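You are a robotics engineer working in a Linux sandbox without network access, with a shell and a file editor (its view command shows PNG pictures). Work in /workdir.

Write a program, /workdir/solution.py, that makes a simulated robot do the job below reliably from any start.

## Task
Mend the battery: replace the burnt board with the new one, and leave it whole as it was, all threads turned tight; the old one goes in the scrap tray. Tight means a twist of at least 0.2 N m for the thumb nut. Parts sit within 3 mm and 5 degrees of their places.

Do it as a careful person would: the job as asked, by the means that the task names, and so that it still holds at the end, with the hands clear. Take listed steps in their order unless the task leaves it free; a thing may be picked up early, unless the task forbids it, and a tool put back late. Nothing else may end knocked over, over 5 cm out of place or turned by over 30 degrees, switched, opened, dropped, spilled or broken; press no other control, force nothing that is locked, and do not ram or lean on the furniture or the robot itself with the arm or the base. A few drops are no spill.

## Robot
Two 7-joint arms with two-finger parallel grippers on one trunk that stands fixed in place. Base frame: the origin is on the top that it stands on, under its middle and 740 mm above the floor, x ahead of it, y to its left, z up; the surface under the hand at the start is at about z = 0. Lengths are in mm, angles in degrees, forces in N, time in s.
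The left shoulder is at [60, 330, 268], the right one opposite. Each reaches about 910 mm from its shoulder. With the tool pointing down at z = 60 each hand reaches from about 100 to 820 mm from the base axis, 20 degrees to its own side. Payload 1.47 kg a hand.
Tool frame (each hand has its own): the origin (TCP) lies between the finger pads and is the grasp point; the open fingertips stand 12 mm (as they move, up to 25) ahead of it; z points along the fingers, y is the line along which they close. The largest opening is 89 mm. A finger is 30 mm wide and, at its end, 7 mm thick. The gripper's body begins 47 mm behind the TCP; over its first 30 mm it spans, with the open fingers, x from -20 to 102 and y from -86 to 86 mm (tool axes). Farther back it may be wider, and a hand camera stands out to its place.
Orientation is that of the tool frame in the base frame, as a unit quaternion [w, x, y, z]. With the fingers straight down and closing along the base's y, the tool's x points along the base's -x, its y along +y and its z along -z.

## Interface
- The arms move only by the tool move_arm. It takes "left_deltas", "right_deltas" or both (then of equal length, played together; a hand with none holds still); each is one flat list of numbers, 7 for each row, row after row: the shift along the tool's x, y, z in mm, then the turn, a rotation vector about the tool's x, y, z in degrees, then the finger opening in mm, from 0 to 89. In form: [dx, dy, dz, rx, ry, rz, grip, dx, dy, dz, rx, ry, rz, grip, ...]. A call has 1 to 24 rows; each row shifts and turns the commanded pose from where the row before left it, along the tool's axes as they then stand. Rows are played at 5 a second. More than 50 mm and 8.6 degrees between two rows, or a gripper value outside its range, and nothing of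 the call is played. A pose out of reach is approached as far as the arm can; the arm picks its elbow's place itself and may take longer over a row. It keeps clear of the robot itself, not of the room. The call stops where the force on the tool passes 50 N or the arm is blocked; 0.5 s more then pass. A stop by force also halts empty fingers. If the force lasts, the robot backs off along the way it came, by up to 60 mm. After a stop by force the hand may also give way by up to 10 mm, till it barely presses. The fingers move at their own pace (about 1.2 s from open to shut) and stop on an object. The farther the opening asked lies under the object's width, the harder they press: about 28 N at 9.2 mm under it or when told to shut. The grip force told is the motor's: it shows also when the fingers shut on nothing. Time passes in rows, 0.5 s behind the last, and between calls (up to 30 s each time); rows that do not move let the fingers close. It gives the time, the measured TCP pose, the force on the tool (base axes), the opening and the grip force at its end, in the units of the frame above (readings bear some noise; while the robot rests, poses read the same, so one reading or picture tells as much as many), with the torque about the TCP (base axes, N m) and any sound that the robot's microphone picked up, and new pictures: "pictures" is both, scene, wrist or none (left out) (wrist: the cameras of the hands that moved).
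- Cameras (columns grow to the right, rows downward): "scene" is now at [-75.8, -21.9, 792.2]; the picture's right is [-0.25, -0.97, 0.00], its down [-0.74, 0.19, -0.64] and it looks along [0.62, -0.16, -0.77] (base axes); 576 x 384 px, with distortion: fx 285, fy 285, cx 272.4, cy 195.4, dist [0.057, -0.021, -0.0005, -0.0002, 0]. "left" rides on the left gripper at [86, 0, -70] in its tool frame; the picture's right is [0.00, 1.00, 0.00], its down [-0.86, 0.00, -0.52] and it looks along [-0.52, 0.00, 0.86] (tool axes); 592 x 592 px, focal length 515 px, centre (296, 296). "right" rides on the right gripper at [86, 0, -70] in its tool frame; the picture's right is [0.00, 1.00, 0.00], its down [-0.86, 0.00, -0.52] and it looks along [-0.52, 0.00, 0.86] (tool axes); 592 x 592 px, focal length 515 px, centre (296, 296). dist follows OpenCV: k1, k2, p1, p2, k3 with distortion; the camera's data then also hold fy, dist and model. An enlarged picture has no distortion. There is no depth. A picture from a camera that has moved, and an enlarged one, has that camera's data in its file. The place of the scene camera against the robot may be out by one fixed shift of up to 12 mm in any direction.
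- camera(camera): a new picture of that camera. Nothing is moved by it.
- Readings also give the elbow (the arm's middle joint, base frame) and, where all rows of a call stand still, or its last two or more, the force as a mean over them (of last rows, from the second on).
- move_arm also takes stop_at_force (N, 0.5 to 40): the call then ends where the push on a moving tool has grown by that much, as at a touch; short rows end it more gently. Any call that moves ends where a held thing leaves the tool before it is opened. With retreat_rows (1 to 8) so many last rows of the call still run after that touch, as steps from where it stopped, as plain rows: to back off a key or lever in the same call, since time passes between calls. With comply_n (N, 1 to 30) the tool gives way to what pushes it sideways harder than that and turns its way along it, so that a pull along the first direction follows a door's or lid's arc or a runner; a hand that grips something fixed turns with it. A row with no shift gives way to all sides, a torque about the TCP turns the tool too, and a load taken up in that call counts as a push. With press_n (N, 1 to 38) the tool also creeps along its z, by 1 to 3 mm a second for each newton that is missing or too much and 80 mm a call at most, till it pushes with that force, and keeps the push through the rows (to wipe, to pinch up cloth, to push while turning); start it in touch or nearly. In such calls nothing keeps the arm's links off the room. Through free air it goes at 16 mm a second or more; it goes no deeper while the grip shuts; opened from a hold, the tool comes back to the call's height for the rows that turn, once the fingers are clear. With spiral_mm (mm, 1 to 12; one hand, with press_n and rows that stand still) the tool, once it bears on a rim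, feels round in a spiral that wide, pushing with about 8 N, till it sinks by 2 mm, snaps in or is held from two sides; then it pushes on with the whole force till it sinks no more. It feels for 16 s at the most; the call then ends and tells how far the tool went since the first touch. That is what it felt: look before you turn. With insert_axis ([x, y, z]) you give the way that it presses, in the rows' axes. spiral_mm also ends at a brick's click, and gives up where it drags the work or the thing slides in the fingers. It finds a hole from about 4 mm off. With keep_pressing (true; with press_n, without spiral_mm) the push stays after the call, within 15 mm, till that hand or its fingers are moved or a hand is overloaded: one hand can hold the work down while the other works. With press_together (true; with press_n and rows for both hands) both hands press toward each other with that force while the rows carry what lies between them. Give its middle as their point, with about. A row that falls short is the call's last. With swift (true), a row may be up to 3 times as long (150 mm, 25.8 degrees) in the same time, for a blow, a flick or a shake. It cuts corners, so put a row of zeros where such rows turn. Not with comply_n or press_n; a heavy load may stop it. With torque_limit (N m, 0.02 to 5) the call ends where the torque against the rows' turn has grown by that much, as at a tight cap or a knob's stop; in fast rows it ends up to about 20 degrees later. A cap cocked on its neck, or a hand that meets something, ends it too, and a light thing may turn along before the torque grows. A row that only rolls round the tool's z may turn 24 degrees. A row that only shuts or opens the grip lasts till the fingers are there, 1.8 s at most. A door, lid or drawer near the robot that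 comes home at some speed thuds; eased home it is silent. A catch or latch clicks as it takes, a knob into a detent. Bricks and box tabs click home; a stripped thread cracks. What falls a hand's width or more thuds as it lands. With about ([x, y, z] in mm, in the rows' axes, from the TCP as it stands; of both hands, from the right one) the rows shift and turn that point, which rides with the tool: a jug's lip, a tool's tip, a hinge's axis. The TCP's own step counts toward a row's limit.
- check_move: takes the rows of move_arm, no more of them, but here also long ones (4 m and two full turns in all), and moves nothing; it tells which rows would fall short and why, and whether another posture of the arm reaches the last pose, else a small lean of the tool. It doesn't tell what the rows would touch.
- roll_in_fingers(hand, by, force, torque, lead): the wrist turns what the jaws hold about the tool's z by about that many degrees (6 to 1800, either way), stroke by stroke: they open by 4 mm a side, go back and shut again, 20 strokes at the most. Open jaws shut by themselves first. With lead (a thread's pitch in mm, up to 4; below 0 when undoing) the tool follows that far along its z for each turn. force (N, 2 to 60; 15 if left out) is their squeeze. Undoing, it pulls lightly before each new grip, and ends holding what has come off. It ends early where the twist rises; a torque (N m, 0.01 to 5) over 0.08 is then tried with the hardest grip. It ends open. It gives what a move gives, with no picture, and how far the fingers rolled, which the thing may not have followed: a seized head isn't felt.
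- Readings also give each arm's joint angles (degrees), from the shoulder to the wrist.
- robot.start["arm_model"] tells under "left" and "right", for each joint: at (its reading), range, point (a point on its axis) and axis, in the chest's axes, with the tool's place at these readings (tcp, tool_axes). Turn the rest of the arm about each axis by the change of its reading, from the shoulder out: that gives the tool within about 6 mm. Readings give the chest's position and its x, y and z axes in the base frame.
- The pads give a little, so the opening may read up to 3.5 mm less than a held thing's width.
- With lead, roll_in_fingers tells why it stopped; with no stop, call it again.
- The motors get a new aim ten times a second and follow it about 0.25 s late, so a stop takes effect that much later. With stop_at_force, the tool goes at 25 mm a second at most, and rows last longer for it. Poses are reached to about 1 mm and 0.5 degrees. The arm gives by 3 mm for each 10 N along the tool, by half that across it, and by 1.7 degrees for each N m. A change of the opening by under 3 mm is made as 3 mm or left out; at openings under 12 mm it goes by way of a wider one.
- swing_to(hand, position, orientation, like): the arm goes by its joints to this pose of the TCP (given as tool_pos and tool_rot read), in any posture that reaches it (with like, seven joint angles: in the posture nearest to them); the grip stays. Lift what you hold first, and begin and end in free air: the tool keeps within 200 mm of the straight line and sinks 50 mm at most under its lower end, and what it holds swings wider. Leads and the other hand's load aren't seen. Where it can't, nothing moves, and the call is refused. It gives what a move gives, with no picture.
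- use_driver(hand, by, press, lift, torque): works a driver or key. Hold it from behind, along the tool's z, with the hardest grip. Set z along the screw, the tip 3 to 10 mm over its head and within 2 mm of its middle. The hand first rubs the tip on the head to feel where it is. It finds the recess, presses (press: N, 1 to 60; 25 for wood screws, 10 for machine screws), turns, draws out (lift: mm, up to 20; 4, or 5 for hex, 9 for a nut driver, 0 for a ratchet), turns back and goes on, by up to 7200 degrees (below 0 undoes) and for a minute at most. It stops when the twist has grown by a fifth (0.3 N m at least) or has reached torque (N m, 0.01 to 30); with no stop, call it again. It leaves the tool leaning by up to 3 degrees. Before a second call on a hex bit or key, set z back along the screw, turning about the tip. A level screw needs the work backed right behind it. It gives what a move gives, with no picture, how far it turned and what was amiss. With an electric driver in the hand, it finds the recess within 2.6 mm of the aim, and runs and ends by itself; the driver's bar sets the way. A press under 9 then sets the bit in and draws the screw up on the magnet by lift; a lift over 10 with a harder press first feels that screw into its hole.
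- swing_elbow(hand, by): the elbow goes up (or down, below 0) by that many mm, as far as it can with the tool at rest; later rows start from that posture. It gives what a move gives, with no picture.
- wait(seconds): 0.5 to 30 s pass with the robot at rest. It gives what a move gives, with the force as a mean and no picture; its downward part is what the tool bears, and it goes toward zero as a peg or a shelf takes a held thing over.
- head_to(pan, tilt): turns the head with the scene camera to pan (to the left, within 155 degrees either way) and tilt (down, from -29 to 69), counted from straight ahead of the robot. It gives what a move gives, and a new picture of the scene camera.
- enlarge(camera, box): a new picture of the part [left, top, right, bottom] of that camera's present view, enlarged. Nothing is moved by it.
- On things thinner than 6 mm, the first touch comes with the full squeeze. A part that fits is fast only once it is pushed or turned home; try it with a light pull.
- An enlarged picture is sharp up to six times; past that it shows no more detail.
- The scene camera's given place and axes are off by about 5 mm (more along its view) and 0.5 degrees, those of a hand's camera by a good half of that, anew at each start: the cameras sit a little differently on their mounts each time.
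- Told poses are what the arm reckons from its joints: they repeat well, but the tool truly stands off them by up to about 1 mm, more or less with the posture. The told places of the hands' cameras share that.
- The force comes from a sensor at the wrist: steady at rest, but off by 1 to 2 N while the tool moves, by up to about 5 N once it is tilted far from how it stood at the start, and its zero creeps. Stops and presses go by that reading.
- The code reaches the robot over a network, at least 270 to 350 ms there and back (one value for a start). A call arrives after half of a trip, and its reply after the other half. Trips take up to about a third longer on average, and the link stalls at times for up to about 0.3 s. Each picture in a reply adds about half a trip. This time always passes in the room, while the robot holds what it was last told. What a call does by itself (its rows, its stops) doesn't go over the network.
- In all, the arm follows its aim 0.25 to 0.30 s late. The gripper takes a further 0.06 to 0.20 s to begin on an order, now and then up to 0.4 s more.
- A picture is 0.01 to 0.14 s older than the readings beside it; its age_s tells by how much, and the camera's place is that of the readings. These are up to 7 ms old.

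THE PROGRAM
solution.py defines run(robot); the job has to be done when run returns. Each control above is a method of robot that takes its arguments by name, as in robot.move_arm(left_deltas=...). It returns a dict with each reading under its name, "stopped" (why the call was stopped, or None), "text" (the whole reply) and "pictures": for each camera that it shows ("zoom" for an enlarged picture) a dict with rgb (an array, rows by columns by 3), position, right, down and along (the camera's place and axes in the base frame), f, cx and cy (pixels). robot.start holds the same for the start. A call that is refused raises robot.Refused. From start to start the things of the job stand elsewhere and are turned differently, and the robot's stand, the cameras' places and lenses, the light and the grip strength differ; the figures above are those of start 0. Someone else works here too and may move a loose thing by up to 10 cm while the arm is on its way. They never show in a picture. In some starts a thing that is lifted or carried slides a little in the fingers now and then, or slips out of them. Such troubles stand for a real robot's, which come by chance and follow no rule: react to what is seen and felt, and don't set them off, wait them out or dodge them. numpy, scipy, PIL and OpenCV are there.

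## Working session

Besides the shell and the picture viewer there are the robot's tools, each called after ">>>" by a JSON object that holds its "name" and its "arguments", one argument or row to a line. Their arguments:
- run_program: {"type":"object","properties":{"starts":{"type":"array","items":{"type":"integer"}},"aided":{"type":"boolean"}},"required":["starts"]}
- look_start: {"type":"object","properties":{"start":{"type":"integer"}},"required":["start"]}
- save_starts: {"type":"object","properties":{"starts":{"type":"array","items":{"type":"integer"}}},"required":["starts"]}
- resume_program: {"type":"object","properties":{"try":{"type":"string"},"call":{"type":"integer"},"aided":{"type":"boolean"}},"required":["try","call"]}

Start 0 reads:
clock: 0.0
left_tool_pos: [383.8, 75.9, 374.7]
left_tool_rot: [-0.001, 0.0, 1.0, -0.001]
left_force: [0.0, 0.1, 0.1]
left_moment: [-0.01, 0.0, 0.0]
left_finger_gap: 88.9
left_grip_force: 0.1
left_joint angles: [39.7, -12.3, -1.4, 105.8, -0.2, 86.5, -141.7]
left_elbow: [51.8, 338.0, 565.1]
right_tool_pos: [340.8, -193.1, 338.0]
right_tool_rot: [0.0, 0.0, 1.0, 0.0]
right_force: [-0.1, -0.1, -0.1]
right_moment: [0.0, -0.02, 0.0]
right_finger_gap: 88.9
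right_grip_force: 0.1
right_joint angles: [61.5, -36.9, -24.9, 127.9, -14.7, 86.4, -138.0]
right_elbow: [14.0, -462.0, 531.1]
chest position: [0.1, 0.0, 268.0]
chest axes: [[1.0, 0.0004, 0.0], [-0.0004, 1.0, 0.0], [0.0, 0.0, 1.0]]
head pan, tilt: [-14.5, 50.0]
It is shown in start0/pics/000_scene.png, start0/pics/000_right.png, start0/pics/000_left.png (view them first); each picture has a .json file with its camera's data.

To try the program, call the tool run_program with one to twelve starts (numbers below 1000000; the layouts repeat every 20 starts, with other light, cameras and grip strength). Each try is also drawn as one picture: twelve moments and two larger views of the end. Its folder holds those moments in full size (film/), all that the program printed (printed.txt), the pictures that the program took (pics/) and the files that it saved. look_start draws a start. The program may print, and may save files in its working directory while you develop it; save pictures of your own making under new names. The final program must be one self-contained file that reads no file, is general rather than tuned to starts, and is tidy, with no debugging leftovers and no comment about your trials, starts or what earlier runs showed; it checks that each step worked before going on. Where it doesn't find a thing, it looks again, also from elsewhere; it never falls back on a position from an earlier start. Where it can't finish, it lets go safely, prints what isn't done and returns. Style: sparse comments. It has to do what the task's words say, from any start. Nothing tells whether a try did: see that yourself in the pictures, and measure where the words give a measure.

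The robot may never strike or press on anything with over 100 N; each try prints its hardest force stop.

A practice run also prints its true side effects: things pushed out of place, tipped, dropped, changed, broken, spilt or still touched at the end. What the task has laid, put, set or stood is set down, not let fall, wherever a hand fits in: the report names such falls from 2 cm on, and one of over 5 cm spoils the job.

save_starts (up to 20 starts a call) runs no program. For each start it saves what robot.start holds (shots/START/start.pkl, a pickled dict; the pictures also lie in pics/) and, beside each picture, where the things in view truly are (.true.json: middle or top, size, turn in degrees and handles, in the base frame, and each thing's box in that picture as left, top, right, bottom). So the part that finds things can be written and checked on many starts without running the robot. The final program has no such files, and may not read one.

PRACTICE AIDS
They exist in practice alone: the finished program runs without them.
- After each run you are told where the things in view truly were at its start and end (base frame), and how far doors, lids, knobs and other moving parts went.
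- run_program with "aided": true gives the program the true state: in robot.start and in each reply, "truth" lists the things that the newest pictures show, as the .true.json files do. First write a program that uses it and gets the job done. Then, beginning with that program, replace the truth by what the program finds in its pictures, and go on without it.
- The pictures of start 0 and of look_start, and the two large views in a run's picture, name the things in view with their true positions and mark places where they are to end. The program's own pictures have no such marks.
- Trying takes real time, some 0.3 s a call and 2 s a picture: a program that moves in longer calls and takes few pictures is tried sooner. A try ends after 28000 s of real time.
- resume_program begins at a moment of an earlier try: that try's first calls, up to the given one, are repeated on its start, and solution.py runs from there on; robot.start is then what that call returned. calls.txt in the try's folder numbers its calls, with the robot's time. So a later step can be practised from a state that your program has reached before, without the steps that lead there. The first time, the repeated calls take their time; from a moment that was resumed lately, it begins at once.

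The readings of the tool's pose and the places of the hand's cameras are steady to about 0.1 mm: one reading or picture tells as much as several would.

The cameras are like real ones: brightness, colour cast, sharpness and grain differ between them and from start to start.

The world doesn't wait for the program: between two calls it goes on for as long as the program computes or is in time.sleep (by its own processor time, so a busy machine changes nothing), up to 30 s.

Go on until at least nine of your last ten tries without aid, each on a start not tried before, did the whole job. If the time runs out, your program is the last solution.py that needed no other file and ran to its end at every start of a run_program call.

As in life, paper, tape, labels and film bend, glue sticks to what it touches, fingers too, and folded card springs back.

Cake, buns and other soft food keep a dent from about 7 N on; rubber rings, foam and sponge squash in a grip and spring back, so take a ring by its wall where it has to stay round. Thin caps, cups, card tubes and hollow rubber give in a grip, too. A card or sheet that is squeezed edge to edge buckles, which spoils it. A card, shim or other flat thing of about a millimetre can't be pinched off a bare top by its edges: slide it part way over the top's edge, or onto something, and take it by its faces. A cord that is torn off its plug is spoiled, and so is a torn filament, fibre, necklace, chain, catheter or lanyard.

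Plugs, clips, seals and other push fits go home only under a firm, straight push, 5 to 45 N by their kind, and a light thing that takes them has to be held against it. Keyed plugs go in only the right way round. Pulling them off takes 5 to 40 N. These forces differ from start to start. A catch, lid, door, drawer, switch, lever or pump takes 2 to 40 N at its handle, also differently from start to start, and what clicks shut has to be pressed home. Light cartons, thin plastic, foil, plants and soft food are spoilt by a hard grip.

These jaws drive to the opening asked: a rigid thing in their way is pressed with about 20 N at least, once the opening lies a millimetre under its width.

```bash
cd /workdir; ls -laR . | head -60; for f in start0/pics/*.json; do echo $f; cat $f; echo; done
```

```text
.:
total 16
drwxr-xr-x  4 agent agent 4096 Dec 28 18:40 .
drwxr-xr-x 22 root  root  4096 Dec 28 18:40 ..
drwxr-xr-x  2 agent agent 4096 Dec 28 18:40 pics
drwxr-xr-x  3 agent agent 4096 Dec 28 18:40 start0

./pics:
total 8
drwxr-xr-x 2 agent agent 4096 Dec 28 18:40 .
drwxr-xr-x 4 agent agent 4096 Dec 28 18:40 ..

./start0:
total 12
drwxr-xr-x 3 agent agent 4096 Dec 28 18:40 .
drwxr-xr-x 4 agent agent 4096 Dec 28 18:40 ..
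drwxr-xr-x 2 agent agent 4096 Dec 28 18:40 pics

./start0/pics:
total 1264
drwxr-xr-x 2 agent agent   4096 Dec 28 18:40 .
drwxr-xr-x 3 agent agent   4096 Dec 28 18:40 ..
-rw-r--r-- 1 agent agent    193 Jan  1  1970 000_left.json
-rw-r--r-- 1 agent agent 417487 Jan  1  1970 000_left.png
-rw-r--r-- 1 agent agent    195 Jan  1  1970 000_right.json
-rw-r--r-- 1 agent agent 496877 Jan  1  1970 000_right.png
-rw-r--r-- 1 agent agent    273 Jan  1  1970 000_scene.json
-rw-r--r-- 1 agent agent 356052 Jan  1  1970 000_scene.png
start0/pics/000_left.json
{"position": [298.1, 76.1, 445.6], "right": [-0.0003, 1.0, -0.0024], "down": [0.8568, 0.0015, 0.5156], "along": [0.5156, -0.0019, -0.8568], "f": 515.4, "cx": 296.0, "cy": 296.0, "age_s": 0.043}
start0/pics/000_right.json
{"position": [254.1, -193.6, 407.8], "right": [-0.0009, 1.0, -0.0008], "down": [0.8558, 0.0012, 0.5173], "along": [0.5173, -0.0002, -0.8558], "f": 515.4, "cx": 296.0, "cy": 296.0, "age_s": 0.033}
start0/pics/000_scene.json
{"position": [-75.8, -21.9, 792.2], "right": [-0.2505, -0.9681, 0.0], "down": [-0.7414, 0.1919, -0.643], "along": [0.6225, -0.1611, -0.7658], "f": 285.0, "cx": 272.4, "cy": 195.4, "fy": 285.0, "dist": [0.057, -0.021, -0.0005, -0.0002, 0], "model": "radial", "age_s": 0.042}
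```

View /workdir/start0/pics/000_scene.png

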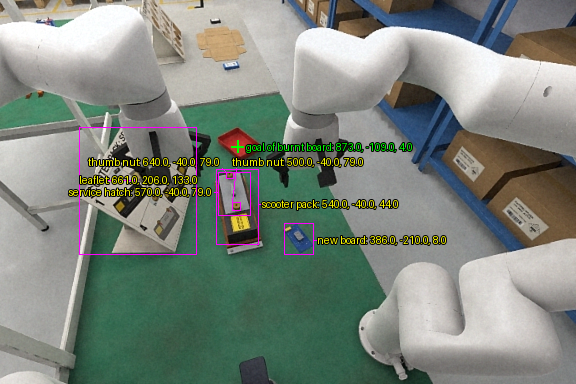

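View /workdir/start0/pics/000_right.png

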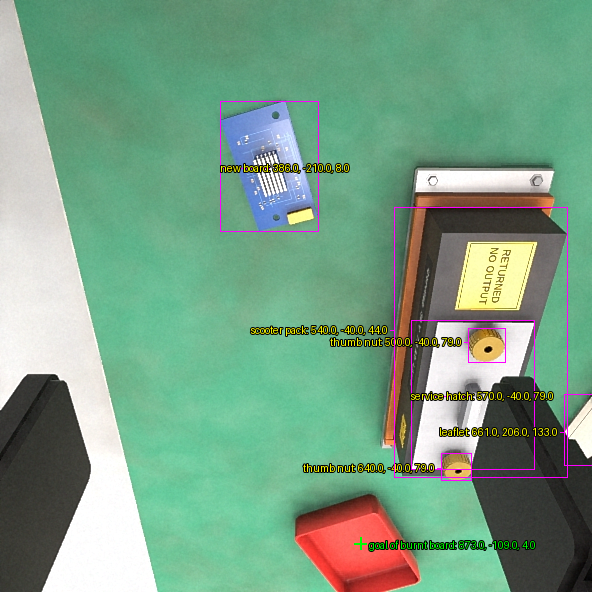

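View /workdir/start0/pics/000_left.png

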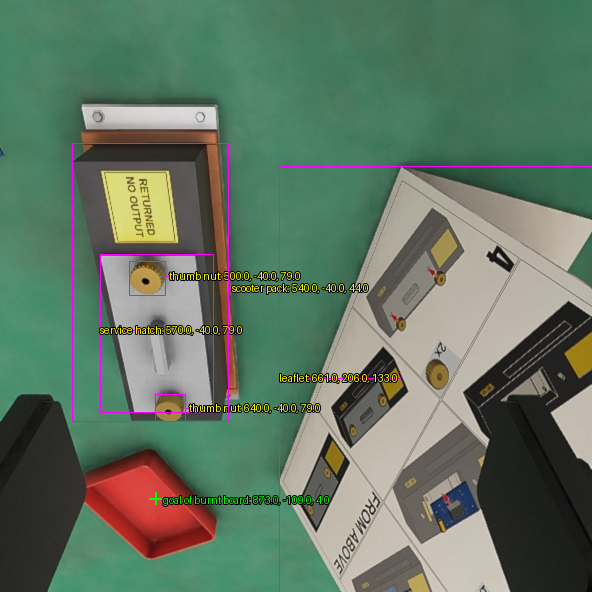

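>>> {"name": "save_starts", "arguments": {
  "starts": [0,1,2,3,4,5,6,7,8,9,10,11,12,13,14,15,16,17,18,19]
}}

```text
shots/0: start.pkl, pics/000_scene.true.json, pics/000_right.true.json, pics/000_left.true.json
shots/1: start.pkl, pics/000_scene.true.json, pics/000_right.true.json, pics/000_left.true.json
shots/2: start.pkl, pics/000_scene.true.json, pics/000_right.true.json, pics/000_left.true.json
shots/3: start.pkl, pics/000_scene.true.json, pics/000_right.true.json, pics/000_left.true.json
shots/4: start.pkl, pics/000_scene.true.json, pics/000_right.true.json, pics/000_left.true.json
shots/5: start.pkl, pics/000_scene.true.json, pics/000_right.true.json, pics/000_left.true.json
shots/6: start.pkl, pics/000_scene.true.json, pics/000_right.true.json, pics/000_left.true.json
shots/7: start.pkl, pics/000_scene.true.json, pics/000_right.true.json, pics/000_left.true.json
shots/8: start.pkl, pics/000_scene.true.json, pics/000_right.true.json, pics/000_left.true.json
shots/9: start.pkl, pics/000_scene.true.json, pics/000_right.true.json, pics/000_left.true.json
shots/10: start.pkl, pics/000_scene.true.json, pics/000_right.true.json, pics/000_left.true.json
shots/11: start.pkl, pics/000_scene.true.json, pics/000_right.true.json, pics/000_left.true.json
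shots/12: start.pkl, pics/000_scene.true.json, pics/000_right.true.json, pics/000_left.true.json
shots/13: start.pkl, pics/000_scene.true.json, pics/000_right.true.json, pics/000_left.true.json
shots/14: start.pkl, pics/000_scene.true.json, pics/000_right.true.json, pics/000_left.true.json
shots/15: start.pkl, pics/000_scene.true.json, pics/000_right.true.json, pics/000_left.true.json
shots/16: start.pkl, pics/000_scene.true.json, pics/000_right.true.json, pics/000_left.true.json
shots/17: start.pkl, pics/000_scene.true.json, pics/000_right.true.json, pics/000_left.true.json
shots/18: start.pkl, pics/000_scene.true.json, pics/000_right.true.json, pics/000_left.true.json
shots/19: start.pkl, pics/000_scene.true.json, pics/000_right.true.json, pics/000_left.true.json
```

>>> {"name": "look_start", "arguments": {
  "start": 1
}}

```text
clock: 0.0
left_tool_pos: [380.6, 92.7, 331.4]
left_tool_rot: [0.0, -0.001, 1.0, 0.0]
left_force: [-0.2, 0.1, 0.2]
left_moment: [-0.01, -0.03, 0.0]
left_finger_gap: 88.8
left_grip_force: 0.0
left_joint angles: [37.6, -15.5, -1.0, 116.0, -0.3, 79.5, -143.2]
left_elbow: [38.1, 348.0, 564.1]
right_tool_pos: [381.9, -260.8, 337.9]
right_tool_rot: [0.001, 0.0, 1.0, 0.001]
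right_force: [0.0, -0.1, 0.0]
right_moment: [0.01, 0.0, 0.0]
right_finger_gap: 88.8
right_grip_force: 0.1
right_joint angles: [73.8, -44.0, -41.0, 124.3, -27.1, 91.4, -139.0]
right_elbow: [44.0, -508.0, 505.9]
chest position: [-0.1, -0.1, 268.0]
chest axes: [[1.0, 0.0, 0.0], [0.0, 1.0, 0.0], [0.0, 0.0, 1.0]]
head pan, tilt: [-17.1, 65.5]
pictures: runs/002_start1/pics/000_scene.png, runs/002_start1/pics/000_right.png, runs/002_start1/pics/000_left.png
```

```bash
cd /workdir; ls -R shots/0 runs; for f in shots/0/pics/*.true.json; do echo $f; cat $f; echo; done; python3 -c "
import pickle
d=pickle.load(open('shots/0/start.pkl','rb'))
for k,v in d.items():
    if k=='pictures':
        for c,p in v.items(): print(c,{a:(b.shape if hasattr(b,'shape') and b.ndim>1 else b) for a,b in p.items()})
    else: print(k,':',v)
"; nproc; free -g; python3 -V; python3 -c "import cv2,scipy,numpy;print(cv2.__version__,scipy.__version__,numpy.__version__)"
```

```text
runs:
002_start1

runs/002_start1:
pics

runs/002_start1/pics:
000_left.json
000_left.png
000_right.json
000_right.png
000_scene.json
000_scene.png

shots/0:
pics
start.pkl

shots/0/pics:
000_left.json
000_left.png
000_left.true.json
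000_right.json
000_right.png
000_right.true.json
000_scene.json
000_scene.png
000_scene.true.json
shots/0/pics/000_left.true.json
{"time_s": 0.0, "things": [{"name": "new board", "centre": [386.0, -210.0, 8.0], "size": [96.0, 52.0, 16.0], "yaw": 16.0, "tilt": 0, "foot_top_z": [0.0, 16.0]}, {"name": "service hatch", "centre": [570.0, -40.0, 79.0], "size": [170.0, 76.0, 21.0], "yaw": 0.0, "tilt": 0, "foot_top_z": [68.0, 89.0], "box": [100, 254, 213, 412]}, {"name": "thumb nut", "centre": [500.0, -40.0, 79.0], "size": [26.0, 26.0, 15.0], "yaw": 0.0, "tilt": 0, "foot_top_z": [72.0, 87.0], "box": [129, 261, 165, 295]}, {"name": "thumb nut", "centre": [640.0, -40.0, 79.0], "size": [26.0, 26.0, 15.0], "yaw": 0.0, "tilt": 0, "foot_top_z": [72.0, 87.0], "box": [155, 394, 185, 421]}, {"name": "scrap", "top": [873.0, -109.0, 4.0], "size": [154.0, 104.0], "yaw": 27.0}, {"name": "scooter pack", "centre": [540.0, -40.0, 44.0], "size": [260.0, 90.0, 72.0], "yaw": 0.0, "tilt": 0, "foot_top_z": [8.0, 80.0], "box": [72, 143, 228, 421]}, {"name": "leaflet", "centre": [661.0, 206.0, 133.0], "size": [420.0, 193.0, 265.0], "yaw": -16.0, "tilt": 0, "foot_top_z": [0.0, 265.0], "box": [279, 166, 592, 592]}]}
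shots/0/pics/000_right.true.json
{"time_s": 0.0, "things": [{"name": "new board", "centre": [386.0, -210.0, 8.0], "size": [96.0, 52.0, 16.0], "yaw": 16.0, "tilt": 0, "foot_top_z": [0.0, 16.0], "box": [220, 101, 318, 231]}, {"name": "service hatch", "centre": [570.0, -40.0, 79.0], "size": [170.0, 76.0, 21.0], "yaw": 0.0, "tilt": 0, "foot_top_z": [68.0, 89.0], "box": [411, 320, 534, 469]}, {"name": "thumb nut", "centre": [500.0, -40.0, 79.0], "size": [26.0, 26.0, 15.0], "yaw": 0.0, "tilt": 0, "foot_top_z": [72.0, 87.0], "box": [468, 328, 505, 362]}, {"name": "thumb nut", "centre": [640.0, -40.0, 79.0], "size": [26.0, 26.0, 15.0], "yaw": 0.0, "tilt": 0, "foot_top_z": [72.0, 87.0], "box": [441, 453, 471, 480]}, {"name": "scrap", "top": [873.0, -109.0, 4.0], "size": [154.0, 104.0], "yaw": 27.0}, {"name": "scooter pack", "centre": [540.0, -40.0, 44.0], "size": [260.0, 90.0, 72.0], "yaw": 0.0, "tilt": 0, "foot_top_z": [8.0, 80.0], "box": [394, 207, 567, 477]}, {"name": "leaflet", "centre": [661.0, 206.0, 133.0], "size": [420.0, 193.0, 265.0], "yaw": -16.0, "tilt": 0, "foot_top_z": [0.0, 265.0], "box": [564, 394, 592, 465]}]}
shots/0/pics/000_scene.true.json
{"time_s": 0.0, "things": [{"name": "new board", "centre": [386.0, -210.0, 8.0], "size": [96.0, 52.0, 16.0], "yaw": 16.0, "tilt": 0, "foot_top_z": [0.0, 16.0], "box": [284, 223, 313, 254]}, {"name": "service hatch", "centre": [570.0, -40.0, 79.0], "size": [170.0, 76.0, 21.0], "yaw": 0.0, "tilt": 0, "foot_top_z": [68.0, 89.0], "box": [218, 172, 250, 215]}, {"name": "thumb nut", "centre": [500.0, -40.0, 79.0], "size": [26.0, 26.0, 15.0], "yaw": 0.0, "tilt": 0, "foot_top_z": [72.0, 87.0], "box": [232, 202, 240, 210]}, {"name": "thumb nut", "centre": [640.0, -40.0, 79.0], "size": [26.0, 26.0, 15.0], "yaw": 0.0, "tilt": 0, "foot_top_z":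 [72.0, 87.0], "box": [226, 172, 233, 178]}, {"name": "scrap", "top": [873.0, -109.0, 4.0], "size": [154.0, 104.0], "yaw": 27.0}, {"name": "scooter pack", "centre": [540.0, -40.0, 44.0], "size": [260.0, 90.0, 72.0], "yaw": 0.0, "tilt": 0, "foot_top_z": [8.0, 80.0], "box": [216, 169, 258, 244]}, {"name": "leaflet", "centre": [661.0, 206.0, 133.0], "size": [420.0, 193.0, 265.0], "yaw": -16.0, "tilt": 0, "foot_top_z": [0.0, 265.0], "box": [79, 127, 196, 254]}]}
stopped : None
text : clock: 0.0
left_tool_pos: [383.8, 75.9, 374.7]
left_tool_rot: [-0.001, 0.0, 1.0, -0.001]
left_force: [0.0, 0.1, 0.1]
left_moment: [-0.01, 0.0, 0.0]
left_finger_gap: 88.9
left_grip_force: 0.1
left_joint angles: [39.7, -12.3, -1.4, 105.8, -0.2, 86.5, -141.7]
left_elbow: [51.8, 338.0, 565.1]
right_tool_pos: [340.8, -193.1, 338.0]
right_tool_rot: [0.0, 0.0, 1.0, 0.0]
right_force: [-0.1, -0.1, -0.1]
right_moment: [0.0, -0.02, 0.0]
right_finger_gap: 88.9
right_grip_force: 0.1
right_joint angles: [61.5, -36.9, -24.9, 127.9, -14.7, 86.4, -138.0]
right_elbow: [14.0, -462.0, 531.1]
chest position: [0.1, 0.0, 268.0]
chest axes: [[1.0, 0.0004, 0.0], [-0.0004, 1.0, 0.0], [0.0, 0.0, 1.0]]
head pan, tilt: [-14.5, 50.0]
clock : 0.0
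left_tool_pos : [383.8, 75.9, 374.7]
left_tool_rot : [-0.001, 0.0, 1.0, -0.001]
left_force : [0.0, 0.1, 0.1]
left_moment : [-0.01, 0.0, 0.0]
left_finger_gap : 88.9
left_grip_force : 0.1
left_joint angles : [39.7, -12.3, -1.4, 105.8, -0.2, 86.5, -141.7]
left_elbow : [51.8, 338.0, 565.1]
right_tool_pos : [340.8, -193.1, 338.0]
right_tool_rot : [0.0, 0.0, 1.0, 0.0]
right_force : [-0.1, -0.1, -0.1]
right_moment : [0.0, -0.02, 0.0]
right_finger_gap : 88.9
right_grip_force : 0.1
right_joint angles : [61.5, -36.9, -24.9, 127.9, -14.7, 86.4, -138.0]
right_elbow : [14.0, -462.0, 531.1]
chest position : [0.1, 0.0, 268.0]
chest axes : [[1.0, 0.0004, 0.0], [-0.0004, 1.0, 0.0], [0.0, 0.0, 1.0]]
head pan, tilt : [-14.5, 50.0]
scene {'position': array([-75.8, -21.9, 792.2]), 'right': array([-0.2505, -0.9681,  0.    ]), 'down': array([-0.7414,  0.1919, -0.643 ]), 'along': array([ 0.6225, -0.1611, -0.7658]), 'f': 285.0, 'cx': 272.4, 'cy': 195.4, 'fy': 285.0, 'dist': array([ 0.057 , -0.021 , -0.0005, -0.0002,  0.    ]), 'model': 'radial', 'age_s': 0.042, 'rgb': (384, 576, 3)}
right {'position': array([ 254.1, -193.6,  407.8]), 'right': array([-9.e-04,  1.e+00, -8.e-04]), 'down': array([0.8558, 0.0012, 0.5173]), 'along': array([ 5.173e-01, -2.000e-04, -8.558e-01]), 'f': 515.4, 'cx': 296.0, 'cy': 296.0, 'age_s': 0.033, 'rgb': (592, 592, 3)}
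left {'position': array([298.1,  76.1, 445.6]), 'right': array([-3.0e-04,  1.0e+00, -2.4e-03]), 'down': array([0.8568, 0.0015, 0.5156]), 'along': array([ 0.5156, -0.0019, -0.8568]), 'f': 515.4, 'cx': 296.0, 'cy': 296.0, 'age_s': 0.043, 'rgb': (592, 592, 3)}
arm_model : {'left': {'at': [39.69, -12.27, -1.4, 105.81, -0.18, 86.48, -141.7], 'range': [[-175.0, 175.0], [-116.0, 118.0], [-175.0, 175.0], [-3.0, 181.0], [-175.0, 175.0], [-95.0, 178.0], [-175.0, 175.0]], 'point': [[60.0, 330.0, 0.0], [60.0, 330.0, 0.0], [12.1, 369.8, 286.3], [52.4, 338.0, 297.5], [324.5, 123.3, 353.6], [324.5, 123.3, 353.6], [384.0, 76.0, 256.6]], 'axis': [[0.0, 0.0, -1.0], [0.6387, 0.7695, 0.0], [0.1635, -0.1357, -0.9772], [0.6201, 0.7845, -0.0052], [-0.7828, 0.6192, 0.0619], [0.6203, 0.7844, -0.002], [0.0017, 0.0013, 1.0]], 'slides': [False, False, False, False, False, False, False], 'tcp': [383.7, 75.8, 106.8], 'tool_axes': [[-1.0, 0.0007, 0.0017], [0.0007, 1.0, -0.0013], [-0.0017, -0.0013, -1.0]]}, 'right': {'at': [61.48, -36.87, -24.93, 127.87, -14.67, 86.44, -138.0], 'range': [[-175.0, 175.0], [-116.0, 118.0], [-175.0, 175.0], [-3.0, 181.0], [-175.0, 175.0], [-95.0, 178.0], [-175.0, 175.0]], 'point': [[60.0, -330.0, 0.0], [60.0, -330.0, 0.0], [-23.9, -484.5, 234.4], [13.7, -461.6, 263.0], [284.3, -244.3, 316.7], [284.3, -244.3, 316.7], [340.8, -193.4, 219.8]], 'axis': [[0.0, 0.0, 1.0], [-0.8786, 0.4775, 0.0], [-0.2865, -0.5272, 0.8], [-0.6358, 0.7293, 0.2529], [0.7416, 0.668, -0.0616], [-0.6692, 0.7431, 0.0001], [0.0004, 0.0005, -1.0]], 'slides': [False, False, False, False, False, False, False], 'tcp': [340.8, -193.3, 70.0], 'tool_axes': [[-1.0, -0.0001, -0.0004], [-0.0001, 1.0, 0.0005], [0.0004, 0.0005, -1.0]]}}
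2
               total        used        free      shared  buff/cache   available
Mem:               3           0           3           0           0           3
Swap:              0           0           0
Python 3.13.15
4.12.0 1.16.1 2.3.5
```

```bash
cd /workdir; mkdir -p tmp; python3 -c "
from PIL import Image, ImageDraw
import pickle
for g in range(2):
    W=Image.new('RGB',(576*3,384*4))
    for j,i in enumerate(range(g*10,g*10+10)):
        d=pickle.load(open(f'shots/{i}/start.pkl','rb'))
        im=Image.fromarray(d['pictures']['scene']['rgb']); ImageDraw.Draw(im).text((5,5),str(i),fill=(255,255,0))
        W.paste(im,((j%3)*576,(j//3)*384))
    W.save(f'tmp/scenes{g}.png')
"
```

```text
(no output)
```

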